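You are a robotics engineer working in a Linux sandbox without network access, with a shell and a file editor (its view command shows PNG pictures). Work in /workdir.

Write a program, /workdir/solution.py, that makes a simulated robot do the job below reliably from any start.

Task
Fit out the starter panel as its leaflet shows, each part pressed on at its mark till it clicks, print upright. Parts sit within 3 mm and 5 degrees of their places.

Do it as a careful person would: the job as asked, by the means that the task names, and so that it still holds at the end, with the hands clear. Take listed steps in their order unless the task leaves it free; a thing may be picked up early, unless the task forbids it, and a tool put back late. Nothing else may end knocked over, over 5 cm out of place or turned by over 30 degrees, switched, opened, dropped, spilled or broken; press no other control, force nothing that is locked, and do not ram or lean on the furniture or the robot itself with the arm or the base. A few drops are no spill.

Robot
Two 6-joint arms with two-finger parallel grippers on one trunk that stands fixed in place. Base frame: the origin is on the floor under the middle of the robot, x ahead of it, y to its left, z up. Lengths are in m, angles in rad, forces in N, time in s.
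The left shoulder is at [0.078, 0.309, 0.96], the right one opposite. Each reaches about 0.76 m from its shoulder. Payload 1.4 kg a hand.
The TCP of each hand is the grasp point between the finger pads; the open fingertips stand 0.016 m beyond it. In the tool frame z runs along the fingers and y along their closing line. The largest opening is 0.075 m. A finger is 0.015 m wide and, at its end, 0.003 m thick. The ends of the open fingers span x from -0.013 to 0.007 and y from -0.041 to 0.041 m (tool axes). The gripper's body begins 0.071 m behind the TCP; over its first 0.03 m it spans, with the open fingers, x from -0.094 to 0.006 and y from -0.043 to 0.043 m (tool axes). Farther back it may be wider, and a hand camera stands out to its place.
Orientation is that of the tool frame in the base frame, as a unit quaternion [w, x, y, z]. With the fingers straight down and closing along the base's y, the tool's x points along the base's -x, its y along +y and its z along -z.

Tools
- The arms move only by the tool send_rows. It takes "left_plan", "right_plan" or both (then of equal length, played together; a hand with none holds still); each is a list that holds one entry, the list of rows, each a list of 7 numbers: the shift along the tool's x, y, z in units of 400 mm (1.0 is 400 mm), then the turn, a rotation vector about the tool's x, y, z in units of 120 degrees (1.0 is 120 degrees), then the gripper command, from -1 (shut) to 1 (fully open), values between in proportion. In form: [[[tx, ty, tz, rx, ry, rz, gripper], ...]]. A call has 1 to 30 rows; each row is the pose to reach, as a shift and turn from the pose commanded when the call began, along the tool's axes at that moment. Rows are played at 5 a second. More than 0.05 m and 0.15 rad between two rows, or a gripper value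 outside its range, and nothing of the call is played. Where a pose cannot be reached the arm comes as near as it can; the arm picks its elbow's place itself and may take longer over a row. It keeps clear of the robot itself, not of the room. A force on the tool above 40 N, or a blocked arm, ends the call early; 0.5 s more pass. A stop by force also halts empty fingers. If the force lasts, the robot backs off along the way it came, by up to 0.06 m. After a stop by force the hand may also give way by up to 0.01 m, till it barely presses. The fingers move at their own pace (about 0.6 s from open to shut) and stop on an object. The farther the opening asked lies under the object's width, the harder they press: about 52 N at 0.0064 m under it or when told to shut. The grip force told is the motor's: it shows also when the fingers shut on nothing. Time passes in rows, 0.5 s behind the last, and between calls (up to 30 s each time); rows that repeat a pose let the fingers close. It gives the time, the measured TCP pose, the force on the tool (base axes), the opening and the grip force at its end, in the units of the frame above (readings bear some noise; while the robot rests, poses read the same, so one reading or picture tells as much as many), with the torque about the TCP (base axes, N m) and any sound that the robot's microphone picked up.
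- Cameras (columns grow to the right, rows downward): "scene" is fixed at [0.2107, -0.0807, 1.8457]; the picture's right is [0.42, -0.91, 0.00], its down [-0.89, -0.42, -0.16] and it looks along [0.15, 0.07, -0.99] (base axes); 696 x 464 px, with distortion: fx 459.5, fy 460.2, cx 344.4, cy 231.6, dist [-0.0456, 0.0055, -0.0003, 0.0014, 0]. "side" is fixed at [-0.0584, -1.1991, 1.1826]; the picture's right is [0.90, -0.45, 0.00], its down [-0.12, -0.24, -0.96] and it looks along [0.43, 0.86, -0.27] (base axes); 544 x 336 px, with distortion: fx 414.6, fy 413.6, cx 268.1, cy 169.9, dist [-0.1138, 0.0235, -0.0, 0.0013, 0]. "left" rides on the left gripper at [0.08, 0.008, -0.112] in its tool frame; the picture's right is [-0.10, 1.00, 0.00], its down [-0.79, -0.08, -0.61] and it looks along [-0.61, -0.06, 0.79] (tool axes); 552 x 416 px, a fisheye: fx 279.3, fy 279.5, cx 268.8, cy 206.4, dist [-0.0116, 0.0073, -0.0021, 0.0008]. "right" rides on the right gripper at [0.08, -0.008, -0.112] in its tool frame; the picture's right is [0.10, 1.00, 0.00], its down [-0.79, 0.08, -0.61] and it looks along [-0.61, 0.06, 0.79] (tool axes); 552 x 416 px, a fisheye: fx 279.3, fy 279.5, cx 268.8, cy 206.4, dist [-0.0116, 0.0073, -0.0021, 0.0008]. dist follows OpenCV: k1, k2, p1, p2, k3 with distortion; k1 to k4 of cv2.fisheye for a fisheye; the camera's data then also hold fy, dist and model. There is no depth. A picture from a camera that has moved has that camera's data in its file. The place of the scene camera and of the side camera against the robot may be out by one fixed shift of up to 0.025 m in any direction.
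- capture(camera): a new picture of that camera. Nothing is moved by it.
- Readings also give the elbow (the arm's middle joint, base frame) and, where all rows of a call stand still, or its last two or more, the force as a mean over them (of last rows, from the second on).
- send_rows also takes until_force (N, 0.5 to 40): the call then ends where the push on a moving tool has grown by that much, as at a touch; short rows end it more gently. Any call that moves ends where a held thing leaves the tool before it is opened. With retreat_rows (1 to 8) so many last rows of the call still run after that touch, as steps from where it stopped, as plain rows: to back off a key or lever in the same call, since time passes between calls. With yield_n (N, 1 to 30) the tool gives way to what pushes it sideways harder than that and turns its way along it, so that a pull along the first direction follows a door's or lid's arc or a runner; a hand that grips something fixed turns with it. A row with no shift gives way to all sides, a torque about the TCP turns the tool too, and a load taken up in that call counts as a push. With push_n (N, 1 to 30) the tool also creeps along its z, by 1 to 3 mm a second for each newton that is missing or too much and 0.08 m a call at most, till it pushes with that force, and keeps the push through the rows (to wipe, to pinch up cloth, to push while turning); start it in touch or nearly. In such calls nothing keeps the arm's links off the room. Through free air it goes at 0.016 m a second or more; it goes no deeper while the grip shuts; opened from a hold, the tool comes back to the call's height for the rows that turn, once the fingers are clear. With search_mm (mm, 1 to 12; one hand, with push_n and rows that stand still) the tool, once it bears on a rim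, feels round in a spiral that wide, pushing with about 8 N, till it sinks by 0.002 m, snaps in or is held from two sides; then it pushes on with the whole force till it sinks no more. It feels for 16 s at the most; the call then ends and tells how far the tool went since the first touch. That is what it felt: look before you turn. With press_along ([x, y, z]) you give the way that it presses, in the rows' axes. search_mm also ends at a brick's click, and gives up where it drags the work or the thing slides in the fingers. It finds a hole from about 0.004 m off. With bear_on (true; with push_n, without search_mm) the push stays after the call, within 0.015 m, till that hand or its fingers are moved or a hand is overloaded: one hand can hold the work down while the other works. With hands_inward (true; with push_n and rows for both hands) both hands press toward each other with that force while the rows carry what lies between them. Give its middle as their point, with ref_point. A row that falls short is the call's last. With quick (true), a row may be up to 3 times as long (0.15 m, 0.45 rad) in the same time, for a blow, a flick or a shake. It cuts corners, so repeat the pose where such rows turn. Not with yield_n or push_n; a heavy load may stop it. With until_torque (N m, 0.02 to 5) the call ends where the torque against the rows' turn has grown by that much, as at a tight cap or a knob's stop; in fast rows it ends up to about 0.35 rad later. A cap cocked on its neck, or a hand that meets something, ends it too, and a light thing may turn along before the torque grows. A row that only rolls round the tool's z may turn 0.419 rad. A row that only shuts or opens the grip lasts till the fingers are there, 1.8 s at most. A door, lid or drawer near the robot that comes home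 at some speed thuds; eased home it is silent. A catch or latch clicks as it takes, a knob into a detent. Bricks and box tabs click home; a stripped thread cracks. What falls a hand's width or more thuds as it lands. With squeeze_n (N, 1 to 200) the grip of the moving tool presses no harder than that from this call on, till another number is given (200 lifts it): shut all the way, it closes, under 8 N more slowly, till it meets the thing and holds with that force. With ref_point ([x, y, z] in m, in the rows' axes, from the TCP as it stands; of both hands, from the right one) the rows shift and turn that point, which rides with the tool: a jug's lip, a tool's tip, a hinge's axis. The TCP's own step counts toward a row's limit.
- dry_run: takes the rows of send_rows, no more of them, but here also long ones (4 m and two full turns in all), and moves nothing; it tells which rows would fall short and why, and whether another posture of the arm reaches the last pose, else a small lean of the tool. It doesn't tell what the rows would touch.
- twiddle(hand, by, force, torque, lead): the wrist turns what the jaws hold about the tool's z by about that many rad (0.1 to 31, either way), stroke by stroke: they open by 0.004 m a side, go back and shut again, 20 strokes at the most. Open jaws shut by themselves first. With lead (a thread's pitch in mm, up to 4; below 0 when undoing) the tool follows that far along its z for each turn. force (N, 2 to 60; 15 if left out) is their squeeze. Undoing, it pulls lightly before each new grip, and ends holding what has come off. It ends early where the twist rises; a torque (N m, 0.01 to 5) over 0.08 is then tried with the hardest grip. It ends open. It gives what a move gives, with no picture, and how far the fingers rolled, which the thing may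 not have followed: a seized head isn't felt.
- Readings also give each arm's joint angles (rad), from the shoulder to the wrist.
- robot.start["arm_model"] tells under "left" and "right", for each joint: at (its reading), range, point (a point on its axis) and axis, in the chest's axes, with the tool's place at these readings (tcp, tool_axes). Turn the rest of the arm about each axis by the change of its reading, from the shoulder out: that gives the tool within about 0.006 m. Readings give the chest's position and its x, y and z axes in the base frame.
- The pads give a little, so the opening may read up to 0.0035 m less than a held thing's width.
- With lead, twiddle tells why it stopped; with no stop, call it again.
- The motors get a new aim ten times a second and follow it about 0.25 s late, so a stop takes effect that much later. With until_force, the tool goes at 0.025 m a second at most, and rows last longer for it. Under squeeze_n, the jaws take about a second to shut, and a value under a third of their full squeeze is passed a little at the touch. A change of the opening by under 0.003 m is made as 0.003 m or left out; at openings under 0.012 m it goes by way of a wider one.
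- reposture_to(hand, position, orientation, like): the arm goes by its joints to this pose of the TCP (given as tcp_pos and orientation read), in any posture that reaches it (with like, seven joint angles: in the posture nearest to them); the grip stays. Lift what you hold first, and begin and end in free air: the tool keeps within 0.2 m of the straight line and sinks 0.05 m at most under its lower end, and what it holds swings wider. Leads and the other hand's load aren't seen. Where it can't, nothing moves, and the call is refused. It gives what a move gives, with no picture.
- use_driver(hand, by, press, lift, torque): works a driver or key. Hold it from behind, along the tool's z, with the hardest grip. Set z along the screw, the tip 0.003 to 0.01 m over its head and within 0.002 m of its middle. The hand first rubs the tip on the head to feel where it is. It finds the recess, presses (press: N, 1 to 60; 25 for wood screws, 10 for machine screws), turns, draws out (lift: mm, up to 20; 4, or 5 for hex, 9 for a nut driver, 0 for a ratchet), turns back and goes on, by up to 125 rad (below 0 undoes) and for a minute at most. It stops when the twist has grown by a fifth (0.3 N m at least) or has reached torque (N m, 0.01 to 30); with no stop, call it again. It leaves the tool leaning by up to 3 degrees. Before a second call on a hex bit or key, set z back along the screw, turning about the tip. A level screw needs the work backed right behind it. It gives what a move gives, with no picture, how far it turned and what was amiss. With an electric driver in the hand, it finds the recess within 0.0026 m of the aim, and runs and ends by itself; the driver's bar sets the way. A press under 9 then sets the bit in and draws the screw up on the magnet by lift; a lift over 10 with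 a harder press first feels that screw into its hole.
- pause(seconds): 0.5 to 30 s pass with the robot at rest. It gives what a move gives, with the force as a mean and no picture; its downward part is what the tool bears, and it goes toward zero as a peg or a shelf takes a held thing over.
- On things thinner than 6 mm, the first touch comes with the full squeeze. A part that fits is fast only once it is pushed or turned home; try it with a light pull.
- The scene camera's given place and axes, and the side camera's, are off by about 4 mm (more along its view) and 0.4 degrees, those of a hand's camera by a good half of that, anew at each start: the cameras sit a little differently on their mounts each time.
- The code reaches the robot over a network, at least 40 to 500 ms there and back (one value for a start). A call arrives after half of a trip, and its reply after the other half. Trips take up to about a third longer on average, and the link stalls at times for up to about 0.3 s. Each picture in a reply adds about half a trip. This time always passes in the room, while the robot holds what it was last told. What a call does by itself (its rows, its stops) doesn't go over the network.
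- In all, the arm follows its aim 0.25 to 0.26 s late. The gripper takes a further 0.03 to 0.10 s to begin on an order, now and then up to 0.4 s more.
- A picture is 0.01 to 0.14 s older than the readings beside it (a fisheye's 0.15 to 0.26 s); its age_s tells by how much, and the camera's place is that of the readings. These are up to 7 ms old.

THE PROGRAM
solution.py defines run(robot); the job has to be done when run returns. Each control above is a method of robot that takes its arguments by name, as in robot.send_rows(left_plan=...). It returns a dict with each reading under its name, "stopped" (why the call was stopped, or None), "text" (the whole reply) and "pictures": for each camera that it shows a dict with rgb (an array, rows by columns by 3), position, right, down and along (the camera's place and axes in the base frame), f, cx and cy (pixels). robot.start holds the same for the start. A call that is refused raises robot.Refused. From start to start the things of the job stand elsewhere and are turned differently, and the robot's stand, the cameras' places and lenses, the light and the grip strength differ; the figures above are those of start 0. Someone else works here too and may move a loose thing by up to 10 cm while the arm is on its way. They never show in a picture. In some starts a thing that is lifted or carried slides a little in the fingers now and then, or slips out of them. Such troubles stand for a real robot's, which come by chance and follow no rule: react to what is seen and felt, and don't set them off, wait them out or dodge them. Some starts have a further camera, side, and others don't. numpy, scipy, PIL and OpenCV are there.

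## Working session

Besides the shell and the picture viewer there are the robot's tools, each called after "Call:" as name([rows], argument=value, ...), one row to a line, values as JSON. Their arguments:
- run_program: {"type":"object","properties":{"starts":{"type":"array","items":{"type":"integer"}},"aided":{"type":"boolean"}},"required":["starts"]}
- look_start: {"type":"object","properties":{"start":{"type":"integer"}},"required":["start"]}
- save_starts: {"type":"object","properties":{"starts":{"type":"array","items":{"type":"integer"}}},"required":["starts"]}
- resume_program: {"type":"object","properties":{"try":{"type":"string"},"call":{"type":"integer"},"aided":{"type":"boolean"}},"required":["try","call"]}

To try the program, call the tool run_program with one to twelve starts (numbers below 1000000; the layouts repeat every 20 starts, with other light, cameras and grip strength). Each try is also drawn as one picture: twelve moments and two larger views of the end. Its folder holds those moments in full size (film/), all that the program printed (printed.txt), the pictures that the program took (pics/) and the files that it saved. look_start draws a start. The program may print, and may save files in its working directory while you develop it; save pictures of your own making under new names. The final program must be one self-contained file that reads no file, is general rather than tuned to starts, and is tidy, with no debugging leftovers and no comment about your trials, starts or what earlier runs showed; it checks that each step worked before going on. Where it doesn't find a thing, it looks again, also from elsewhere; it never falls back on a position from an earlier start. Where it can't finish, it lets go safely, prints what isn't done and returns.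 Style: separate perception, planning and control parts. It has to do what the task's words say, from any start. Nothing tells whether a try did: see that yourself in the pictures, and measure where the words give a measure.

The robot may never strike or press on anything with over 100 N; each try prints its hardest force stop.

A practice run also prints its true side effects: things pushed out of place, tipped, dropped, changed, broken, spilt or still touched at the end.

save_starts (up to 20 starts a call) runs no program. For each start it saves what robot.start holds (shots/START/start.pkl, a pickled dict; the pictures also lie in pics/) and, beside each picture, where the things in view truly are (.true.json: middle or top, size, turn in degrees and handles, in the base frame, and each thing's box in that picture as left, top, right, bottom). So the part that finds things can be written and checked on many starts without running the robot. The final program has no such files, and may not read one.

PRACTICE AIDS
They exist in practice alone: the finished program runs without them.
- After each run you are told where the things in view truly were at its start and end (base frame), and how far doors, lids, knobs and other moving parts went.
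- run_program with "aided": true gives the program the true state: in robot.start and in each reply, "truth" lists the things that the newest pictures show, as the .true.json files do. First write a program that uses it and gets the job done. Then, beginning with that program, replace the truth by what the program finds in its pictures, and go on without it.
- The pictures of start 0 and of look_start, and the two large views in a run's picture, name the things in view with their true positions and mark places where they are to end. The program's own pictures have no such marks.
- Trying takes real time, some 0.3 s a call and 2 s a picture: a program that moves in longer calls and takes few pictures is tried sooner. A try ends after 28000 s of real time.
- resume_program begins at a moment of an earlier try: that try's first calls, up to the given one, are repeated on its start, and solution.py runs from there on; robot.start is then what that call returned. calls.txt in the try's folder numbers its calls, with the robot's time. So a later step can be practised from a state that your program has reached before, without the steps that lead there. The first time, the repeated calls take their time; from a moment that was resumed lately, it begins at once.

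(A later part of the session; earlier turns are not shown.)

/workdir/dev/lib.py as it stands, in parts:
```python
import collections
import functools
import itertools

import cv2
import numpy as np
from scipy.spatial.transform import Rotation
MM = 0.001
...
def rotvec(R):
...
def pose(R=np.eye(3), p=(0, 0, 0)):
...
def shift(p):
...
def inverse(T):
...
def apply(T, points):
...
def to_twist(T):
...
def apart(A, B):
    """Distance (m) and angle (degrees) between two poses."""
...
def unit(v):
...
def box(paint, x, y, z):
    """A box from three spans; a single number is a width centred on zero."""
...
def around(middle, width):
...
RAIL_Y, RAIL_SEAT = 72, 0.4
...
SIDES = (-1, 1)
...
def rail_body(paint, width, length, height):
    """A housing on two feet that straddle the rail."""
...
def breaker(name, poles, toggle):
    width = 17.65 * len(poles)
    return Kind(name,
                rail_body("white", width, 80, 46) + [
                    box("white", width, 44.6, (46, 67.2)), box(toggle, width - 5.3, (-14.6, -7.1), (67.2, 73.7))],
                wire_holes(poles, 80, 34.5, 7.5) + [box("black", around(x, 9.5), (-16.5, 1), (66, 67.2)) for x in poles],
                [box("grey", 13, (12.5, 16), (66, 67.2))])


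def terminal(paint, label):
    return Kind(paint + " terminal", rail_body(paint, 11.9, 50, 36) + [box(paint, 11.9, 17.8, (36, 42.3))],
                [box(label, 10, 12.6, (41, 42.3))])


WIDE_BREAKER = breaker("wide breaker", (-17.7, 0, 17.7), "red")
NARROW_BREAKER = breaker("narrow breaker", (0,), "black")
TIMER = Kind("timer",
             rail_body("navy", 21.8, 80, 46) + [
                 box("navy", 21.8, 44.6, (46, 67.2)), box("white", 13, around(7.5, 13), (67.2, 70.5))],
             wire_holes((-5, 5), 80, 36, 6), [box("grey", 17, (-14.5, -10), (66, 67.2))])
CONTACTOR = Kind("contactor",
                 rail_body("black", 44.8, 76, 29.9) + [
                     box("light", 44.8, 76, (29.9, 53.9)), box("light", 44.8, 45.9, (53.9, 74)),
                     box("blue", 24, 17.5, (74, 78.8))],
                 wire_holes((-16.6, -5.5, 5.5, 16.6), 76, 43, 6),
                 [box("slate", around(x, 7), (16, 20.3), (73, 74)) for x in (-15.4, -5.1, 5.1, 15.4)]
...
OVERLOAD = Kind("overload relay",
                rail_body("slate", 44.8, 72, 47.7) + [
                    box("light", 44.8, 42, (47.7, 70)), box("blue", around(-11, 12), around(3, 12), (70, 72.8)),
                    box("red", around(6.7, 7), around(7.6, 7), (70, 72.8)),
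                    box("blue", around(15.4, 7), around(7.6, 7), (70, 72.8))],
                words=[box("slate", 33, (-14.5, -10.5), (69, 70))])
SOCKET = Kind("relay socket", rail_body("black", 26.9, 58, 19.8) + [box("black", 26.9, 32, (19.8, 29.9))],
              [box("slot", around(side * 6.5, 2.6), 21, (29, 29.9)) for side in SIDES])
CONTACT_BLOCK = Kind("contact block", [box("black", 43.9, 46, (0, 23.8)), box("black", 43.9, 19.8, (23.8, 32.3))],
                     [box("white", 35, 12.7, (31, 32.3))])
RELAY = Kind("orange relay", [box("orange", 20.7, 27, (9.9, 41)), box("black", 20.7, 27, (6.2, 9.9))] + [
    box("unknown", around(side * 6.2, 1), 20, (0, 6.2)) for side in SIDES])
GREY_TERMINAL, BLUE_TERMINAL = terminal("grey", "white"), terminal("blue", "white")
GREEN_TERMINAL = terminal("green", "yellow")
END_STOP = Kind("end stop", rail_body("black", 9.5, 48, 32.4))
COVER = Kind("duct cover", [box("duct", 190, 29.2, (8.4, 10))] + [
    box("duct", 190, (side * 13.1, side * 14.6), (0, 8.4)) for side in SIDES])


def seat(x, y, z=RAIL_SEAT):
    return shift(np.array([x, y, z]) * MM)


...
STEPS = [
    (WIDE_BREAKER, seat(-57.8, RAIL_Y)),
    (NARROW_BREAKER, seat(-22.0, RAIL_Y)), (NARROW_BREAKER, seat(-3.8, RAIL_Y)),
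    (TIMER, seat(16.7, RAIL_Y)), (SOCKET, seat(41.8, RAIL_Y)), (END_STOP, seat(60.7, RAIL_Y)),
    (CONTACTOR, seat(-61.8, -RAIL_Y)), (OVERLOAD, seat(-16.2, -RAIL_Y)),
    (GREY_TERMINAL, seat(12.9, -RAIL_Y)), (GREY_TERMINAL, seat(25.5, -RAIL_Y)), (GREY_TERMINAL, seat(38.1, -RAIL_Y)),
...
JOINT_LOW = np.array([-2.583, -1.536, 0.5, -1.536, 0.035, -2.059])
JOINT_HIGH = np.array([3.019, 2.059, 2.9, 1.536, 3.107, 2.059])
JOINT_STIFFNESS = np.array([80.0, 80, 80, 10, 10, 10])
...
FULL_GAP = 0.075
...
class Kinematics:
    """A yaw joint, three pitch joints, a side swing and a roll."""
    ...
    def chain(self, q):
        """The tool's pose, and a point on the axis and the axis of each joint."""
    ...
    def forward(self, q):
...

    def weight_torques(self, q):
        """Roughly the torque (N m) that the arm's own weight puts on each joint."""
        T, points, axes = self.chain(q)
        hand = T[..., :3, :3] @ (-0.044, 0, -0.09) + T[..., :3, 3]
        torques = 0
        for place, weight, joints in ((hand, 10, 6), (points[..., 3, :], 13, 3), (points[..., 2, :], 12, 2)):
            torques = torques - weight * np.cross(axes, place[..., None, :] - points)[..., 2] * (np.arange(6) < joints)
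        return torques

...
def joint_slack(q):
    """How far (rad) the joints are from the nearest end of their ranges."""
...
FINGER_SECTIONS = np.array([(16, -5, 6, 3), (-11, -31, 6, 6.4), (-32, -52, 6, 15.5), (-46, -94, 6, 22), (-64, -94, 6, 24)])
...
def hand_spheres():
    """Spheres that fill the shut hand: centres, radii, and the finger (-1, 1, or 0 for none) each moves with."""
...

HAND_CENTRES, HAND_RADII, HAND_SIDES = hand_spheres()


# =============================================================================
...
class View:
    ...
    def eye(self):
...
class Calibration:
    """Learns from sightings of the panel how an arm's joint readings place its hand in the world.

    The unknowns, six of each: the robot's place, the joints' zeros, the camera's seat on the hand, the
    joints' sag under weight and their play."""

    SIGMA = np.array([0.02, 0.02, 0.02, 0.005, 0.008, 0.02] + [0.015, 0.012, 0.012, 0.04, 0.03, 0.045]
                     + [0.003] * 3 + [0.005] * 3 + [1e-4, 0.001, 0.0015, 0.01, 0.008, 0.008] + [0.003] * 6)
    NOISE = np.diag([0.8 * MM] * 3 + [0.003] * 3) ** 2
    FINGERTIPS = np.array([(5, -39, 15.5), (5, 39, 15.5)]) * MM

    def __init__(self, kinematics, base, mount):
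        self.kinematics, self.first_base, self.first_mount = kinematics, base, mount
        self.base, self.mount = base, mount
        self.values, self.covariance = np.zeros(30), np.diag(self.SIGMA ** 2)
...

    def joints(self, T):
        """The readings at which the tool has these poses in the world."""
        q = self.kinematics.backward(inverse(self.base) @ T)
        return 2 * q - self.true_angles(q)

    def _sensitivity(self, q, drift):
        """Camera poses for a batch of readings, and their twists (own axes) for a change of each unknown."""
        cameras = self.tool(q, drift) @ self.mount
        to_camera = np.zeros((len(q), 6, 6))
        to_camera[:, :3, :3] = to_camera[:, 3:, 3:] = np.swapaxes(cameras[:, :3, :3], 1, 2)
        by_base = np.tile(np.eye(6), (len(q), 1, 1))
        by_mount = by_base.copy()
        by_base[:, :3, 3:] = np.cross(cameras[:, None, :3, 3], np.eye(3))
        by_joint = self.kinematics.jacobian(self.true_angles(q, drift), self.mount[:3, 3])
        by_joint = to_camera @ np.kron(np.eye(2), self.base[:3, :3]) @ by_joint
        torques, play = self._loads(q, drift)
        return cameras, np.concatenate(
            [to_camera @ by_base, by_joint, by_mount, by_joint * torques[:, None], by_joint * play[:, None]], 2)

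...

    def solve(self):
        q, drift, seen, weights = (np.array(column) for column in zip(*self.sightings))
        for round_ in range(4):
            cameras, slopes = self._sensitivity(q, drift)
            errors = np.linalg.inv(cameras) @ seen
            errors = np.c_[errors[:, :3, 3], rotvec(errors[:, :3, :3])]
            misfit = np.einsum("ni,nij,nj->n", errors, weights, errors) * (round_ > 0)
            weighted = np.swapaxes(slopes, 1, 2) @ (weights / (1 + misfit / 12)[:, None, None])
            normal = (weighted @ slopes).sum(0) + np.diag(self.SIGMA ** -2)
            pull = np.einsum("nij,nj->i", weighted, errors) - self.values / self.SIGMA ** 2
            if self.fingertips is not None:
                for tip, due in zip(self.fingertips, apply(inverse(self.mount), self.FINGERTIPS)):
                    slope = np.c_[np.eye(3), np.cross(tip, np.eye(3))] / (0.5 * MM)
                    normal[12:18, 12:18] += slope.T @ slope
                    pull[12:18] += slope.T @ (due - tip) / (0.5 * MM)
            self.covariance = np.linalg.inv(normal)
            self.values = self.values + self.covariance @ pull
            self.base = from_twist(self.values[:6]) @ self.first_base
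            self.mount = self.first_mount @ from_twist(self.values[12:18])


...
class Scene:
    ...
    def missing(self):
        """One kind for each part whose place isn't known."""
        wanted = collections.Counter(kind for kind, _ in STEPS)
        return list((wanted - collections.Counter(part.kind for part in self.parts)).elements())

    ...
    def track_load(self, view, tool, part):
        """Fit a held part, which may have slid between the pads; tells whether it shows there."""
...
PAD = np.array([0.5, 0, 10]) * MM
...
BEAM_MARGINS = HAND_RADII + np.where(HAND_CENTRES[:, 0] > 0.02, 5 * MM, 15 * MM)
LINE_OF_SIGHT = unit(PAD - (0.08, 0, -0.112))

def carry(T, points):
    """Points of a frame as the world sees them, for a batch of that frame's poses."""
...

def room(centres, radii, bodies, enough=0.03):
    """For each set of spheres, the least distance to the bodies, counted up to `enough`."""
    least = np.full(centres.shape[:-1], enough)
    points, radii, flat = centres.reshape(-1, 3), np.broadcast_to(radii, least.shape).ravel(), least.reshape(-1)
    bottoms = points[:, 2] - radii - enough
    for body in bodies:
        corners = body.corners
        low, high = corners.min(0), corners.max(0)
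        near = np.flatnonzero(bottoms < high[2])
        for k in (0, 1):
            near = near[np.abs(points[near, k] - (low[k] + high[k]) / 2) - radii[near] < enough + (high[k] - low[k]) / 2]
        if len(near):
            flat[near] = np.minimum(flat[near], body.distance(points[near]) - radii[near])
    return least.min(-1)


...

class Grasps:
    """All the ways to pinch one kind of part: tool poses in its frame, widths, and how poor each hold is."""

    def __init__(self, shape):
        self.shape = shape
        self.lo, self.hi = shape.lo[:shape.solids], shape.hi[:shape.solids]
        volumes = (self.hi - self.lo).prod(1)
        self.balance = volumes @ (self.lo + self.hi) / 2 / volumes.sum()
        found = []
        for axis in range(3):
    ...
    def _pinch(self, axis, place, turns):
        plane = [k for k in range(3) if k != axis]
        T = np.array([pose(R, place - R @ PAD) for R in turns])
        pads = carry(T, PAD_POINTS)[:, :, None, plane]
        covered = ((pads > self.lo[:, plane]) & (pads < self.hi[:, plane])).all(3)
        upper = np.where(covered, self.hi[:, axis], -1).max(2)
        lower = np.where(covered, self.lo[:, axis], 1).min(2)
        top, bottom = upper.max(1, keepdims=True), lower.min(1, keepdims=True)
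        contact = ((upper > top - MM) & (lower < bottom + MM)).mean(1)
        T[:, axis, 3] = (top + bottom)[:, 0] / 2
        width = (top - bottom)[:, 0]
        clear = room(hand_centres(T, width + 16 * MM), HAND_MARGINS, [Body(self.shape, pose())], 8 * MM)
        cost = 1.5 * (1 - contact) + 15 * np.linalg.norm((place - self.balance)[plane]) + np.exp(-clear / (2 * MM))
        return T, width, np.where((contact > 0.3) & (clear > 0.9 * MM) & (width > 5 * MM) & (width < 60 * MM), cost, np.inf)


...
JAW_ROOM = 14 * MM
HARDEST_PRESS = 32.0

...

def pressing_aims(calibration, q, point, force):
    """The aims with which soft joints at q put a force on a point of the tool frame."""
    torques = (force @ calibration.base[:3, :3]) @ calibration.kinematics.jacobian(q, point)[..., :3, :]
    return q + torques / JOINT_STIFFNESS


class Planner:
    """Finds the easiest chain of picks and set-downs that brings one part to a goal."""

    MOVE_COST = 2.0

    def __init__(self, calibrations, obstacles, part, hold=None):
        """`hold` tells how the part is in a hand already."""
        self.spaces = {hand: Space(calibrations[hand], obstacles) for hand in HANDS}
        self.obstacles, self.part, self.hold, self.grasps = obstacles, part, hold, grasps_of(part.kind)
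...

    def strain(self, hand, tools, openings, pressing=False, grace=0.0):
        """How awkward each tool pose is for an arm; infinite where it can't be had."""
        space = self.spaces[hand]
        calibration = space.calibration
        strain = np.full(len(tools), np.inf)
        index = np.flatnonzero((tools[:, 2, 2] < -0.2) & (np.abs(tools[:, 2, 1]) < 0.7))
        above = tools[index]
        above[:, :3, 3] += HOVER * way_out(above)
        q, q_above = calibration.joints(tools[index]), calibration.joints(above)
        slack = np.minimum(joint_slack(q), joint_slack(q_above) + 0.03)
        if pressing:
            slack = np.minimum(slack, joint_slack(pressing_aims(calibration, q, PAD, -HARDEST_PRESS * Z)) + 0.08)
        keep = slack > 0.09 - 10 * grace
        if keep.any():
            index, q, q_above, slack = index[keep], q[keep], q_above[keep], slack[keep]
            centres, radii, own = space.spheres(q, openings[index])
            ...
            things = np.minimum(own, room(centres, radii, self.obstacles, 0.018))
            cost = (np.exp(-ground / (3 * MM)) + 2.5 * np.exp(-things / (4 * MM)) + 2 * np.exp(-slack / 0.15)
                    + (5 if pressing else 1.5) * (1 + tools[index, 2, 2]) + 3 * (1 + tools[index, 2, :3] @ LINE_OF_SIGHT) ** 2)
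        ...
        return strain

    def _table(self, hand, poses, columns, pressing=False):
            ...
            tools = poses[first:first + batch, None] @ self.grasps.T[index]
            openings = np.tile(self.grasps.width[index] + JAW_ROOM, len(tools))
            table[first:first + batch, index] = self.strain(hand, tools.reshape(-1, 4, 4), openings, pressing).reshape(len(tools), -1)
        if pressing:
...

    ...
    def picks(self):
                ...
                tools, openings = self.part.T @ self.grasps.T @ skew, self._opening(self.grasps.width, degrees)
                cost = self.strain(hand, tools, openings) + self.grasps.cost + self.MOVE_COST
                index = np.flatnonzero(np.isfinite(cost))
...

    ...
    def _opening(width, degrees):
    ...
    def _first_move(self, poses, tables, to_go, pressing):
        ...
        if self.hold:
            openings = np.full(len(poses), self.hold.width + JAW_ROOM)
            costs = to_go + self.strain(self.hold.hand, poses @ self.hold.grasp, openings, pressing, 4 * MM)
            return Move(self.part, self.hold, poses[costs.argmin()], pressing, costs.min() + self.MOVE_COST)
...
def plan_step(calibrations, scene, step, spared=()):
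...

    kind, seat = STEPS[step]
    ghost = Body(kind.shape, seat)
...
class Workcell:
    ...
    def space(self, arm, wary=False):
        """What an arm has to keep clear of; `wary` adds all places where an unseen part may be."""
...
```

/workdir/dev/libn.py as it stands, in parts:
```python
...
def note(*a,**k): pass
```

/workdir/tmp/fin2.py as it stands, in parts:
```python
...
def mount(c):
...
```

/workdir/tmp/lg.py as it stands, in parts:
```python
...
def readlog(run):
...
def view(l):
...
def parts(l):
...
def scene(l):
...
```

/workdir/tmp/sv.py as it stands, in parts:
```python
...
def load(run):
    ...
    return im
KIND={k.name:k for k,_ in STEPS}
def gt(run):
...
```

```bash
cd /workdir && cat > tmp/j9.py <<'EOF'
from lg import *
L=readlog('012_start22')+readlog('012_start4'); K=Kinematics('right')
np.set_printoptions(precision=1,formatter={'float':lambda x:'%5.2f'%x})
for run in('012_start22','012_start4'):
    L=readlog(run)[6:]
    q=np.array([np.delete(l['rep']['right_joint angles'],2) for l in L]); p=np.array([l['rep']['right_tcp_pos'] for l in L]); e=np.array([l['rep']['right_elbow'] for l in L])
    for j in (0,2,5): print(j,np.unique((q[:,j]*1000).round().astype(int))[20:45])
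    T,P,A=K.chain(q); r=(p-T[:,:3,3])*1000; print('tcp res',r.mean(0),r.std(0),'elbow',((e-P[:,2])*1000).std(0))
    for i in range(168,180): print((q[i]*1000).round().astype(int),p[i]*1000,r[i],(e[i]-P[i,2])*1000)
EOF
python tmp/j9.py
```

```text
0 [686 688 689 691 695 696 698 700 702 703 705 707 709 710 712 714 716 717 719 721 723 728 738 745 754]
2 [1115 1117 1119 1121 1122 1124 1126 1129 1131 1133 1134 1136 1138 1140 1141 1143 1145 1147 1148 1150 1154 1155 1159 1161 1162]
5 [-885 -883 -881 -880 -878 -874 -873 -871 -869 -867 -866 -864 -860 -857 -855 -853 -852 -850 -848 -846 -845 -840 -836 -824 -820]
tcp res [ 0.03 -0.02  0.08] [ 0.23  0.23  0.27] elbow [ 0.30  0.27  0.26]
[ 686  857 1141 1185 1592 -880] [416.10 -57.00 847.60] [ 0.08 -0.08 -0.06] [ 0.11 -0.18  0.16]
[ 686  857 1141 1185 1597 -878] [416.60 -57.40 847.90] [ 0.13  0.16  0.05] [ 0.11 -0.18  0.16]
[ 686  857 1141 1185 1597 -878] [416.80 -57.60 848.10] [ 0.33 -0.04  0.25] [ 0.11 -0.18  0.16]
[ 688  848 1140 1180 1583 -880] [416.70 -53.90 850.80] [ 0.21 -0.41 -0.26] [ 0.50 -0.32 -0.73]
[ 686  850 1148 1176 1583 -878] [415.70 -55.40 848.80] [-0.00 -0.22  0.41] [-0.05 -0.21 -0.34]
[ 688  850 1150 1176 1583 -878] [414.80 -54.90 848.20] [ 0.03 -0.06  0.23] [ 0.53  0.66 -0.14]
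[ 689  850 1150 1178 1583 -878] [414.50 -54.60 848.20] [ 0.34  0.19  0.16] [ 0.67  0.49 -0.14]
[ 691  850 1150 1176 1585 -878] [414.10 -54.20 848.20] [-0.15 -0.17  0.16] [-0.35 -0.25 -0.04]
[ 691  850 1150 1176 1585 -878] [414.10 -54.10 848.20] [-0.15 -0.07  0.16] [-0.35 -0.25 -0.04]
[ 695  850 1150 1178 1585 -878] [413.00 -52.90 848.40] [ 0.11  0.02  0.28] [ 0.40  0.18 -0.24]
[ 698  850 1150 1176 1585 -878] [412.30 -51.50 848.40] [-0.22  0.05  0.36] [-0.28 -0.22 -0.24]
[ 700  850 1150 1176 1585 -878] [411.80 -50.50 848.30] [-0.22  0.35  0.26] [-0.19  0.34 -0.14]
0 [682 684 686 688 689 691 693 695 696 700 703 705 707 709 710 712 714 716 717 719 721 723 724 730 735]
2 [1117 1119 1121 1122 1124 1127 1129 1131 1133 1136 1138 1140 1143 1145 1147 1148 1150 1155 1157 1159 1161 1162 1164 1166 1168]
5 [-892 -890 -887 -883 -881 -880 -878 -874 -873 -869 -867 -866 -864 -862 -860 -859 -857 -855 -853 -852 -850 -846 -845 -841 -834]
tcp res [ 0.00 -0.06 -0.03] [ 0.28  0.31  0.26] elbow [ 0.34  0.34  0.33]
[ 686  853 1138 1183 1595 -883] [417.50 -55.90 849.80] [-0.35  0.28 -0.18] [-0.35  0.36  0.36]
[ 686  853 1138 1183 1595 -883] [417.50 -55.90 849.80] [-0.35  0.28 -0.18] [-0.35  0.36  0.36]
[ 688  853 1138 1183 1602 -881] [417.70 -57.20 850.00] [-0.31 -0.85 -0.25] [-0.07  0.03  0.36]
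[ 682  852 1138 1183 1578 -883] [416.90 -55.70 849.70] [-0.21 -0.33 -0.06] [ 0.13  0.15  0.06]
[ 682  853 1145 1183 1580 -883] [415.70 -56.70 848.00] [ 0.01  0.25  0.06] [-0.00  0.04  0.26]
[ 682  853 1145 1183 1580 -883] [415.20 -56.50 847.80] [-0.49  0.45 -0.14] [-0.00  0.04  0.26]
[ 684  853 1145 1183 1580 -883] [415.00 -56.50 847.70] [-0.20 -0.26 -0.24] [ 0.27 -0.30  0.26]
[ 686  853 1145 1183 1580 -881] [414.50 -55.80 847.90] [-0.13 -0.27 -0.05] [-0.25  0.26  0.46]
[ 689  853 1145 1183 1580 -881] [413.50 -54.20 848.10] [-0.39  0.27  0.15] [ 0.17 -0.24  0.46]
[ 691  853 1145 1183 1580 -881] [413.20 -53.70 848.10] [-0.20  0.06  0.15] [ 0.34  0.62  0.46]
[ 695  853 1145 1183 1580 -881] [412.30 -52.30 848.00] [-0.11  0.05  0.05] [-0.10 -0.05  0.36]
[ 696  853 1145 1182 1580 -881] [411.90 -51.30 848.00] [-0.45  0.54  0.09] [ 0.04 -0.22  0.36]
```

```bash
cd /workdir && cat > tmp/k10.py <<'EOF'
from lg import *
np.set_printoptions(precision=1,formatter={'float':lambda x:'%5.1f'%x})
for r,a,b in((22,2921,4200),(37,1130,1240),(20,1150,1220)):
  L=readlog(f'010_start{r}'); k=0
  for i in range(a,b):
    l=L[i]
    if 'T' in l and l['load'] is not None and 'follow' not in L[i-1] and 'nudge' not in L[i-1] and L[i-3]['kind']!='capture' and 'nudge' not in L[i-4] and 'follow' not in L[i-4]:
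        S=scene(l); p=S.parts[l['load']]; c=[x for x in S.parts if x.kind is CONTACTOR][0]; v=view(l); p.T=l['T']@inverse(l['before'])@p.T; S.track_load(v,l['tool'],p); k+=1
        if k%3==1: print(r,i,'part',to_twist(inverse(STEPS[7][1])@p.T)*1000,'contactor edge in tool',apply(inverse(l['tool'])@c.T,np.array([22.4,0,74])*MM)*1000,'z',l['tool'][:3,2]*10,'x',l['tool'][0,0].round(1),l['gap'])
EOF
python tmp/k10.py
```

```text
22 2946 part [  1.1   0.0   5.0   2.0  -3.5  -1.9] contactor edge in tool [-20.5   0.9  -0.9] z [  0.2   0.0 -10.0] x 1.0 0.0416
22 3072 part [  0.7   0.0   3.4  -0.0  -2.7  -1.6] contactor edge in tool [-21.3   0.9  -2.3] z [  0.1   0.1 -10.0] x 1.0 0.0416
22 3183 part [  0.4   0.1   4.2  -1.0   2.4  -3.2] contactor edge in tool [-22.1   1.1  -3.3] z [  0.1  -0.1 -10.0] x 1.0 0.0416
22 3288 part [  0.7  -0.0   2.9  -2.3  -3.3  -0.5] contactor edge in tool [-22.9   0.9  -3.9] z [  0.1   0.1 -10.0] x 1.0 0.0416
22 3407 part [  0.4  -0.0   3.8  -1.1   1.9  -0.6] contactor edge in tool [-20.6   0.9  -1.5] z [ -0.0  -0.0 -10.0] x 1.0 0.0416
22 3515 part [  0.4   0.1   5.5   3.2   1.3  -0.0] contactor edge in tool [-21.1   0.6  -2.0] z [  0.0  -0.0 -10.0] x 1.0 0.0416
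22 3628 part [  3.2   0.4   1.3   0.9  -9.1  -0.0] contactor edge in tool [-23.5   1.1  -5.0] z [  0.1  -0.0 -10.0] x 1.0 0.0416
22 3736 part [  1.5   0.4   2.2  -0.6  -1.6  -0.9] contactor edge in tool [-22.3   1.1  -3.8] z [  0.1   0.0 -10.0] x 1.0 0.0416
22 3838 part [  0.0   0.0   4.3  -4.2   4.5  -1.1] contactor edge in tool [-19.6   1.0  -0.7] z [ -0.0  -0.0 -10.0] x 1.0 0.0416
22 3931 part [  0.0   2.2   6.4   6.0   5.1  -4.9] contactor edge in tool [-21.6   2.6   0.7] z [  0.0   0.0 -10.0] x 1.0 0.0416
22 4047 part [ -0.1   0.0   1.2  -7.8   4.5  -2.2] contactor edge in tool [-22.1   1.3  -3.5] z [ -0.0  -0.0 -10.0] x 1.0 0.0416
22 4183 part [  0.9   0.1   4.6   1.5  -3.6   3.2] contactor edge in tool [-21.6   0.8  -2.9] z [  0.1  -0.1 -10.0] x 1.0 0.0416
37 1169 part [ 46.2 -18.4  11.7 -34.5 -150.4 -14.9] contactor edge in tool [-61.2  -3.2  12.0] z [ -1.1  -0.4  -9.9] x 1.0 0.0416
```

```bash
cd /workdir && mkdir -p old && cp -r src old/src_010 && cat > src/k_arm.py <<'EOF'


# =============================================================================
# Control: one arm, steered by its joints
# =============================================================================

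class Setback(Exception):
    """A step went wrong in a way that a fresh look and another attempt may mend."""


class Lag:
    """How far ahead of the soft, sticky joints their aims have to be; learnt from moves through free air.

    The unknowns, six of each: the joints' friction, their droop, and an offset of the commanded pose."""

    FRICTION = np.array([3.5, 5.5, 7, 9.5, 10.5, 11]) * 0.001
    SIGMA = np.r_[0.3 * FRICTION, [0.003] * 6, [0.7 * MM] * 3, [0.002] * 3]
    FRICTION_BY_LOAD = np.array([0.1, 0.125, 0.1, 0.08, 0.11, 0.1])
    DROOP_BY_WEIGHT = np.array([0, 0.03, 0, 0, 0.06, 0])

    def __init__(self, kinematics):
        self.kinematics = kinematics
        self.values, self.covariance = np.r_[self.FRICTION, np.zeros(12)], np.diag(self.SIGMA ** 2)

    def _slopes(self, q, direction):
        return np.c_[np.diag(direction), np.eye(6), np.linalg.pinv(self.kinematics.jacobian(q, PAD))]

    def lead(self, q, direction, torques):
        """For joints to move in these directions (0: to rest easy) while they put these torques on a load."""
        weight = self.kinematics.weight_torques(q)
        effort = torques - self.DROOP_BY_WEIGHT * weight + direction * self.FRICTION_BY_LOAD * np.abs(weight - torques)
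        return self._slopes(q, direction) @ self.values + effort / JOINT_STIFFNESS

    def learn(self, q, direction, surprise):
        slopes, surprise = self._slopes(q, direction)[direction != 0], surprise[direction != 0]
        noise = (slopes[:, 12:] * self.SIGMA[12:] ** 2) @ slopes[:, 12:].T + 0.0015 ** 2 * np.eye(len(slopes))
        self.covariance += np.diag((0.07 * self.SIGMA) ** 2)
        spread = slopes @ self.covariance @ slopes.T
        misfit = surprise @ np.linalg.solve(spread + noise, surprise)
        gain = self.covariance @ slopes.T @ np.linalg.inv(spread + noise * max(misfit / 12, 1) ** 2)
        self.values += gain @ surprise
        self.covariance -= gain @ slopes @ self.covariance


class Arm:
    """Sends rows that make the joints follow given angles."""

    REST = np.zeros(6)

    def __init__(self, robot, hand):
        self.robot, self.hand = robot, hand
        self.kinematics = Kinematics(hand)
        self.lag, self.calibration, self.correction = Lag(self.kinematics), None, pose()
        self.q, self.drift, self.torques = np.zeros((3, 6))
        self.aim, self.opening, self.burden, self.clicked = None, FULL_GAP, 0.0, False
        self.read(robot.start)

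    def read(self, reply):
        """Take in a reply.  The joints read in coarse steps; the places of the tool and the elbow refine them."""
        w, *xyz = reply[self.hand + "_orientation"]
        self.told = pose(Rotation.from_quat([*xyz, w]).as_matrix(), reply[self.hand + "_tcp_pos"])
        q = self.kinematics.refine(np.delete(reply[self.hand + "_joint angles"], 2), self.told[:3, 3], reply[self.hand + "_elbow"])
        self.drift = np.clip(self.drift + (q - self.q) / 0.002, -1, 1)
        self.q, self.gap = q, reply[self.hand + "_finger_gap"]
        for sound in re.findall("snap|click|pop", str(reply.get("heard"))):
            self.clicked = sound != "pop"

    @property
    def tool(self):
        """The tool's pose in the world, as corrected by the last picture."""
        return self.correction @ self.calibration.tool(self.q, self.drift, self.torques)

    @property
    def centred(self):
        """The readings with each joint in the middle of its play."""
        return self.q - self._play(self.q, self.drift)

    def joints(self, tool):
        return self.calibration.joints(inverse(self.correction) @ tool)

    def jacobian(self, point):
        return self.calibration.jacobian(self.q, point)

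    def _play(self, q, direction):
        return self.calibration.true_angles(q) - self.calibration.true_angles(q, direction) if self.calibration else 0

    def _aim(self, q, direction):
        lifting = self.burden * self.kinematics.jacobian(q, PAD)[2]
        return q + self._play(q, direction) + self.lag.lead(q, direction, self.torques + lifting)

    def _resume(self):
        """Command the pose that the arm has, so that rows count from a known pose again."""
        self.aim, T = self.q, self.kinematics.forward(self.q)
        x, y, z, w = Rotation.from_matrix(T[:3, :3]).as_quat().tolist()
        with contextlib.suppress(self.robot.Refused):
            self.read(self.robot.reposture_to(hand=self.hand, position=T[:3, 3].tolist(), orientation=[w, x, y, z],
                                              like=np.insert(self.q, 2, 0).tolist()))

    def _send(self, aims, pace=1.0):
        """Lead the joints' aims through these angles, at that share of the top speed."""
        if self.aim is None:
            self._resume()
        steps, last = [], self.aim
        for aim in np.clip(aims, JOINT_LOW + 0.003, JOINT_HIGH - 0.003):
            poses = self.kinematics.forward(np.linspace(last, aim, 9))
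            moves = np.linalg.inv(poses[:-1]) @ poses[1:]
            size = max(np.linalg.norm(moves[:, :3, 3], axis=1).max() / 0.046,
                       np.linalg.norm(rotvec(moves[:, :3, :3]), axis=1).max() / 0.135)
            steps += list(np.linspace(last, aim, int(8 * size / pace) + 2)[1:])
            last = aim
        for first in range(0, len(steps), 20):
            chunk = steps[first:first + 20]
            moves = inverse(self.kinematics.forward(self.aim)) @ self.kinematics.forward(chunk)
            rows = np.c_[moves[:, :3, 3] / 0.4, rotvec(moves[:, :3, :3]) / np.radians(120),
                         np.full(len(chunk), np.clip(2 * self.opening / FULL_GAP - 1, -1, 1))]
            try:
                reply = self.robot.send_rows(**{self.hand + "_plan": [rows.tolist()]})
            except self.robot.Refused as refusal:
                raise Setback(f"the {self.hand} arm refused a move: {refusal}") from None
            self.read(reply)
            self.aim = chunk[-1]
            if reply["stopped"] or any("out of reach" in key for key in reply):
                self.aim, self.torques = None, self.REST
                raise Setback(f"the {self.hand} arm fell short: {reply['stopped'] or 'out of reach'}")

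    def follow(self, waypoints, pace=1.0):
        """Move through free air along these readings."""
        self.torques = self.REST
        aims, last = [], self.centred
        for q in waypoints:
            travel = q - last
            direction = np.clip(travel / 0.004, -1, 1)
            under_way = last + travel * min(0.03 / (np.abs(travel).max() + 1e-9), 0.3)
            aims += [self._aim(under_way, direction), self._aim(q, direction)]
            last = q
        self._send(aims + aims[-1:] * 2, pace)
        note(follow=(self.hand, last - travel, last, self.aim, self.q))
        note("f%.1f" % (apart(self.kinematics.forward(last), self.kinematics.forward(self.centred))[0] * 1000), end=" ")
        if np.abs(travel).max() > 0.2:
            self.lag.learn(last, direction * (np.abs(travel) > 0.015), last - self.centred)

    def _step(self, step, urge=0.0, pace=1.0):
        """Move some joints a little, with an extra urge against sticking, while the others rest."""
        before = self.centred
        self._send([self._aim(before + step + urge * np.sign(step), np.sign(step))] * 2, pace)
        note(nudge=(self.hand, before, before + step, self.aim, self.centred))
        return (self.centred - before) * np.sign(step) < 0.4 * np.abs(step)

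    def steer(self, tool, tolerance, point=PAD, weights=PLAIN_WEIGHTS):
        """Go slowly to a nearby pose, till a point of the tool frame misses its place by a weighted twist this small."""
        q, urge = self.joints(tool), np.zeros(6)
        if self.torques.any() or np.linalg.norm(PLAIN_WEIGHTS @ self.jacobian(point) @ (q - self.centred)) > 6 * MM:
            self.follow([q], 0.35)
        for _ in range(6):
            jacobian = weights @ self.jacobian(point)
            error = jacobian @ (q - self.centred)
            step = plan_nudge(jacobian, error)
            note("%.1f" % (np.linalg.norm(error) * 1000), end=" ")
            if np.linalg.norm(error) < tolerance or not step.any() or urge.max() > 0.007:
                break
            urge += 0.0025 * self._step(step, urge)

    def lower(self, point, height):
        """Lower a point of the tool frame by the shoulder alone, so that its way there is certain."""
        step = SHOULDER * max(height / -self.jacobian(point)[2, 1], LEAST_STEPS[1])
        if self._step(step).any():
            self._step(step, 0.005)

    def press(self, point, force, sideways=None):
        """Bear on what a point of the tool frame rests on with this force (world axes), and meanwhile shift
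        that point sideways.  The shoulder takes up the arm's give."""
        jacobian = self.jacobian(point)
        before = self.calibration.true_angles(self.q, self.drift, self.torques)
        self.torques = force @ jacobian[:3]
        give = jacobian @ (self.calibration.true_angles(self.q, self.drift, self.torques) - before)
        step = SHOULDER * (max(give[2], 0) / -jacobian[2, 1] + 0.002)
        if sideways is not None:
            weights = sliding_weights(jacobian, 0, (0.02, 0.02, 0.02))
            step += plan_nudge(weights @ jacobian * (1, 0, 0, 1, 1, 0), np.r_[sideways, 0, 0, 0, 0] - weights @ give)
        self._step(step, pace=0.3)

    def relax(self):
        self.torques = self.REST
        self._step(self.REST, pace=0.3)

    def grip(self, opening):
        if self.torques.any():
            self.relax()
        self.opening = opening
        self._send([self._aim(self.centred, self.REST)] * 5)
EOF
python - <<'EOF'
import re
def sub(f,a,b,n=1):
    s=open('/workdir/src/'+f).read(); assert s.count(a)>=1,(f,a); open('/workdir/src/'+f,'w').write(s.replace(a,b) if n==0 else s.replace(a,b,n))
open('/workdir/tmp/ed.py','w').write('''def sub(f,a,b,n=1):
    import glob; p=glob.glob('/workdir/src/'+f+'*')[0] if '/' not in f else '/workdir/'+f
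    s=open(p).read(); assert s.count(a)>=1 and (n==0 or s.count(a)==n),(f,a,s.count(a)); open(p,'w').write(s.replace(a,b))
def between(f,a,z,b):
    import glob; p=glob.glob('/workdir/src/'+f+'*')[0] if '/' not in f else '/workdir/'+f
    s=open(p).read(); assert s.count(a)==1,(f,a,s.count(a)); i=s.index(a); j=s.index(z,i+1) if z else len(s); open(p,'w').write(s[:i]+b+s[j:])
''')
EOF
cd tmp && python - <<'EOF'
from ed import *
sub('a_','import collections\nimport functools\nimport itertools\n','import collections\nimport contextlib\nimport functools\nimport itertools\nimport re\n')
# kit
sub('c_','(-14.6, -7.1), (67.2, 73.7))','(-14.9, -7.3), (67.2, 73.8))')
sub('c_','around(x, 9.5), (-16.5, 1)','around(x, 10), (-17, 0.9)')
sub('c_','rail_body(paint, 11.9, 50, 36) + [box(paint, 11.9, 17.8, (36, 42.3))],\n                [box(label, 10, 12.6, (41, 42.3))]','rail_body(paint, 11.8, 49.8, 35.8) + [box(paint, 11.8, 17.8, (35.8, 42.1))],\n                [box(label, 9.6, 12.6, (41, 42.1))]')
sub('c_','rail_body("navy", 21.8, 80, 46)','rail_body("navy", 21.8, 80, 45.8)')
sub('c_','(46, 67.2)), box("white", 13, around(7.5, 13), (67.2, 70.5))','(45.8, 66.9)), box("white", 13.5, around(7.5, 13), (66.9, 70.2))')
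sub('c_','(-14.5, -10), (66, 67.2)','(-14.5, -10), (66, 66.9)')
sub('c_','box("orange", 20.7, 27, (9.9, 41)), box("black", 20.7, 27, (6.2, 9.9))','box("orange", 20.4, 26.6, (9.9, 41)), box("black", 20.4, 26.6, (6.2, 9.9))')
sub('c_','190, 29.2, (8.4, 10)','190, 29.6, (8.4, 10)'); sub('c_','(side * 13.1, side * 14.6)','(side * 12.8, side * 14.8)')
sub('c_','9.5, 48, 32.4','9.5, 47.8, 32.4')
between('c_','def seat(x, y','MARKS =','''# A step of the leaflet: the part's kind and place, the height over that place at which it meets the rim of
# what it goes on, and the earlier step whose part that is, if any.
Step = collections.namedtuple("Step", "kind seat rim base")


def rail_steps(y, *places):
    return [Step(kind, shift(np.array([x, y, RAIL_SEAT]) * MM), 6.9 * MM, None) for kind, x in places]


def step_on(base_kind, kind, height, rim):
    base = [step.kind for step in STEPS].index(base_kind)
    return Step(kind, STEPS[base].seat @ shift(height * MM * Z), rim * MM, base)


STEPS = rail_steps(RAIL_Y, (WIDE_BREAKER, -57.8), (NARROW_BREAKER, -22.0), (NARROW_BREAKER, -3.8), (TIMER, 16.7),
                   (SOCKET, 41.8), (END_STOP, 60.7))
STEPS += rail_steps(-RAIL_Y, (CONTACTOR, -61.8), (OVERLOAD, -16.2), (GREY_TERMINAL, 12.9), (GREY_TERMINAL, 25.5),
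                    (GREY_TERMINAL, 38.1), (BLUE_TERMINAL, 50.7), (GREEN_TERMINAL, 63.3), (END_STOP, 74.6))
STEPS += [step_on(CONTACTOR, CONTACT_BLOCK, 74, 4.8), step_on(SOCKET, RELAY, 23.8, 6.1),
          Step(COVER, shift(21.6 * MM * Z), 8.4 * MM, None)]

''')
# robot
sub('d_','''    def weight_torques(self''','''    def refine(self, q, tcp, elbow):
        """The angles near q that put the TCP and the elbow at these places."""
        T, points, axes = self.chain(q)
        slopes = np.r_[self.jacobian(q, np.zeros(3))[:3], np.cross(axes, points[2] - points).T * (np.arange(6) < 2)]
        error = np.r_[tcp - T[:3, 3], elbow - points[2]]
        return q + np.clip(np.linalg.solve(slopes.T @ slopes + 0.02 * np.eye(6), slopes.T @ error), -0.0015, 0.0015)

    def weight_torques(self''')
# calibration
between('f_','    SIGMA = np.array([0.02','    def joints(self, T)','''    USUAL = np.r_[np.zeros(18), 0.0007, 0.0007, 0.0005, 0.01, 0.009, 0.01, 0.0018, 0.0005, 0.0005, 0.0018, 0.0018, 0.0015]
    SIGMA = np.r_[0.02, 0.02, 0.02, 0.005, 0.008, 0.02, 0.015, 0.012, 0.012, 0.04, 0.03, 0.045, [0.003] * 3, [0.005] * 3,
                  1e-4, 4e-4, 6e-4, 0.004, 0.004, 0.004, [0.001] * 6]
    NOISE = np.diag([0.6 * MM] * 3 + [0.003] * 3) ** 2
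    FINGERTIPS = np.array([(5, -39, 15.5), (5, 39, 15.5)]) * MM

    def __init__(self, kinematics, base, mount):
        self.kinematics, self.first_base, self.first_mount = kinematics, base, mount
        self.base, self.mount = base, mount
        self.values, self.covariance = self.prior = self.USUAL, np.diag(self.SIGMA ** 2)
        self.sightings, self.fingertips = [], None

    def _loads(self, q, drift, pressing=0):
        torques = self.kinematics.weight_torques(q) - pressing
        resting = np.tanh(torques / 0.08)
        return torques, resting - (1 - np.abs(resting)) * drift

    def true_angles(self, q, drift=0, pressing=0):
        """`drift` tells for each joint (-1 to 1) which way it last moved, `pressing` its torque on what the hand touches."""
        torques, play = self._loads(q, drift, pressing)
        return q + self.values[6:12] + self.values[18:24] * torques + self.values[24:] * play

    def tool(self, q, drift=0, pressing=0):
        return self.base @ self.kinematics.forward(self.true_angles(q, drift, pressing))

    def jacobian(self, q, point):
        """As the kinematics', in the world's axes."""
        return np.kron(np.eye(2), self.base[:3, :3]) @ self.kinematics.jacobian(self.true_angles(q), point)

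''')
sub('f_','''        by_joint = self.kinematics.jacobian(self.true_angles(q, drift), self.mount[:3, 3])
        by_joint = to_camera @ np.kron(np.eye(2), self.base[:3, :3]) @ by_joint
''','''        by_joint = to_camera @ self.jacobian(q, self.mount[:3, 3])
''')
sub('f_','''    def solve(self):
''','''    def loosen(self, distance):
        """Allow for the board, which lies loose, having shifted by about that far since the last sighting."""
        leeway = np.r_[distance, distance, 0, 0, 0, 3 * distance, [0.0007] * 6, np.zeros(18)]
        self.values, self.covariance = self.prior = self.values, self.covariance + np.diag(leeway ** 2)
        self.sightings, self.fingertips = [], None

    def solve(self):
        usual, firmness = self.prior[0], np.linalg.inv(self.prior[1])
''')
sub('f_','+ np.diag(self.SIGMA ** -2)','+ firmness'); sub('f_','- self.values / self.SIGMA ** 2','- firmness @ (self.values - usual)')
# planning
sub('h_','''class Grasps:
''','''# Joints stick and then slip by at least a certain step, and end that step with some scatter.
LEAST_STEPS = np.array([1.5, 9, 8, 4, 5, 4]) * 0.001
STEP_SCATTER = np.array([1.3, 3, 4, 2.5, 1.7, 1.7]) * 0.001
JOINT_SETS = np.array(list(itertools.product((0, 1), repeat=6)))
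SHOULDER = np.eye(6)[1]
PLAIN_WEIGHTS = np.diag([1, 1, 1, 0.04, 0.04, 0.04])


def plan_nudge(jacobian, error):
    """The joint steps that best make up a small error; the fewer joints move, the less it scatters."""
    steps = np.linalg.pinv(jacobian * JOINT_SETS[:, None]) @ error * JOINT_SETS * jacobian.any(0)
    steps = np.sign(steps) * np.clip(np.abs(steps), LEAST_STEPS, 0.05)
    misses = ((error - steps @ jacobian.T) ** 2).sum(1) + 0.6 * JOINT_SETS @ ((STEP_SCATTER * jacobian) ** 2).sum(0)
    return steps[misses.argmin()]


def sliding_weights(jacobian, height, levers):
    """Weights for a twist that count how far a point ends off sideways when the shoulder has made up its height."""
    weights = np.diag([1.0, 1, height, *levers])
    weights[:2, 2] = -jacobian[:2, 1] / jacobian[2, 1]
    return weights


class Grasps:
''')
sub('h_','''def room(centres''','''def finger_edges(tools, gaps):
    """Points along the edges of the fingers' inner faces."""
    return carry(tools, FINGER_EDGES * (1, 0, 1) + np.multiply.outer(gaps, FINGER_EDGES * Y / 2))


def room(centres''')
sub('h_','''        cost = 1.5 * (1 - contact) + 15 * np.linalg.norm((place - self.balance)[plane]) + np.exp(-clear / (2 * MM))
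''','''        x, _, z = np.moveaxis(carry(np.linalg.inv(T), self.shape.corners) - HAND_CAMERA, -1, 0)
        unseen = (np.abs(np.arctan2(-x, z) - 0.45) > 0.48).mean(1)
        cost = (1.5 * (1 - contact) + 15 * np.linalg.norm((place - self.balance)[plane]) + np.exp(-clear / (2 * MM))
                + 4 * unseen * (self.shape.radius > 0.08))
''')
sub('h_','LINE_OF_SIGHT = unit(PAD - (0.08, 0, -0.112))','HAND_CAMERA = np.array([0.08, 0, -0.112])\nLINE_OF_SIGHT = unit(PAD - HAND_CAMERA)')
sub('d_','''HAND_CENTRES, HAND_RADII, HAND_SIDES = hand_spheres()''','''HAND_CENTRES, HAND_RADII, HAND_SIDES = hand_spheres()
FINGER_EDGES = np.array([(np.interp(-z, -FINGER_SECTIONS[:, 0], FINGER_SECTIONS[:, k]) * MM, side, z * MM)
                         for z in range(16, -46, -5) for k in (1, 2) for side in SIDES])''')
between('i_','def pressing_aims','class Planner','')
sub('i_','def strain(self, hand, tools, openings, pressing=False, grace=0.0):','def strain(self, hand, tools, widths, pressing=False, grace=0.0, degrees=0):')
sub('i_','''        calibration = space.calibration
''','''        calibration, openings = space.calibration, self._opening(widths, degrees)
''')
sub('i_','''            slack = np.minimum(slack, joint_slack(pressing_aims(calibration, q, PAD, -HARDEST_PRESS * Z)) + 0.08)''','''            aims = q - HARDEST_PRESS * calibration.jacobian(q, PAD)[:, 2] / JOINT_STIFFNESS
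            slack = np.minimum(slack, joint_slack(aims) + 0.08)''')
sub('i_','''            cost = (np.exp(-ground''','''            if pressing:
                things = np.minimum(things, room(finger_edges(tools[index], widths[index]), 0.5 * MM, self.obstacles, 0.018))
            cost = (np.exp(-ground''')
sub('i_','''            openings = np.tile(self.grasps.width[index] + JAW_ROOM, len(tools))
            table[first:first + batch, index] = self.strain(hand, tools.reshape(-1, 4, 4), openings, pressing)''','''            widths = np.tile(self.grasps.width[index], len(tools))
            table[first:first + batch, index] = self.strain(hand, tools.reshape(-1, 4, 4), widths, pressing)''')
sub('i_','self.strain(hand, tools, openings) +','self.strain(hand, tools, self.grasps.width, degrees=degrees) +')
sub('i_','''            openings = np.full(len(poses), self.hold.width + JAW_ROOM)
            costs = to_go + self.strain(self.hold.hand, poses @ self.hold.grasp, openings, pressing, 4 * MM)''','''            widths, grace = np.full(len(poses), self.hold.width), (1.2 if pressing else 4) * MM
            costs = to_go + self.strain(self.hold.hand, poses @ self.hold.grasp, widths, pressing, grace)''')
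sub('i_','keep = slack > 0.09 - 10 * grace','keep = slack > (0.05 if grace else 0.09)')
sub('i_','kind, seat = STEPS[step]','kind, seat = step.kind, step.seat')
sub('i_','HARDEST_PRESS = 32.0','HARDEST_PRESS = 30.0')
sub('g_s','collections.Counter(kind for kind, _ in STEPS)','collections.Counter(step.kind for step in STEPS)')
sub('tmp/sv.py','KIND={k.name:k for k,_ in STEPS}','KIND={s[0].name:s[0] for s in STEPS}')
EOF
cat /workdir/tmp/p1.py
```

```text
from sv import *
def lean(T): return np.degrees(np.arctan2(-T[2,0],-T[2,2]))
for n in sys.argv[1:]:
    C,lT,P=pickle.load(open(f'tmp/w_{n}.pkl','rb')); S=Scene(); S.parts=[Part(KIND[k],T) for k,T in P]; S.leaflet=Body(LEAFLET,lT); t0=time.time(); out=[]
    for p in S.parts: p.facing=5
    for step,(kind,seat) in enumerate(STEPS):
        o=''; sp=[]
        for i in range(7):
            m=plan_step(C,S,step,sp)
            if not m: o+=' FAIL'; part=[p for p in S.loose if p.kind is kind][0]; break
            part=m.part; sp.append(part); k=part.kind
            o+=' '+k.name[:2]+k.name[-1]+('^' if part.T[2,2]>.8 else '_')+'%s%.0f(%d>%d)'%(m.hold.hand[0].upper(),m.cost,lean(part.T@m.hold.grasp),lean(m.destination@m.hold.grasp))+'~'*(not np.allclose(m.hold.reach,m.hold.grasp)); part.T=m.destination
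            if m.pressing: break
        part.T=seat; part.seated=True; out.append(o)
    print(n,'%.0fs'%(time.time()-t0),' |'.join(out),flush=True)
```

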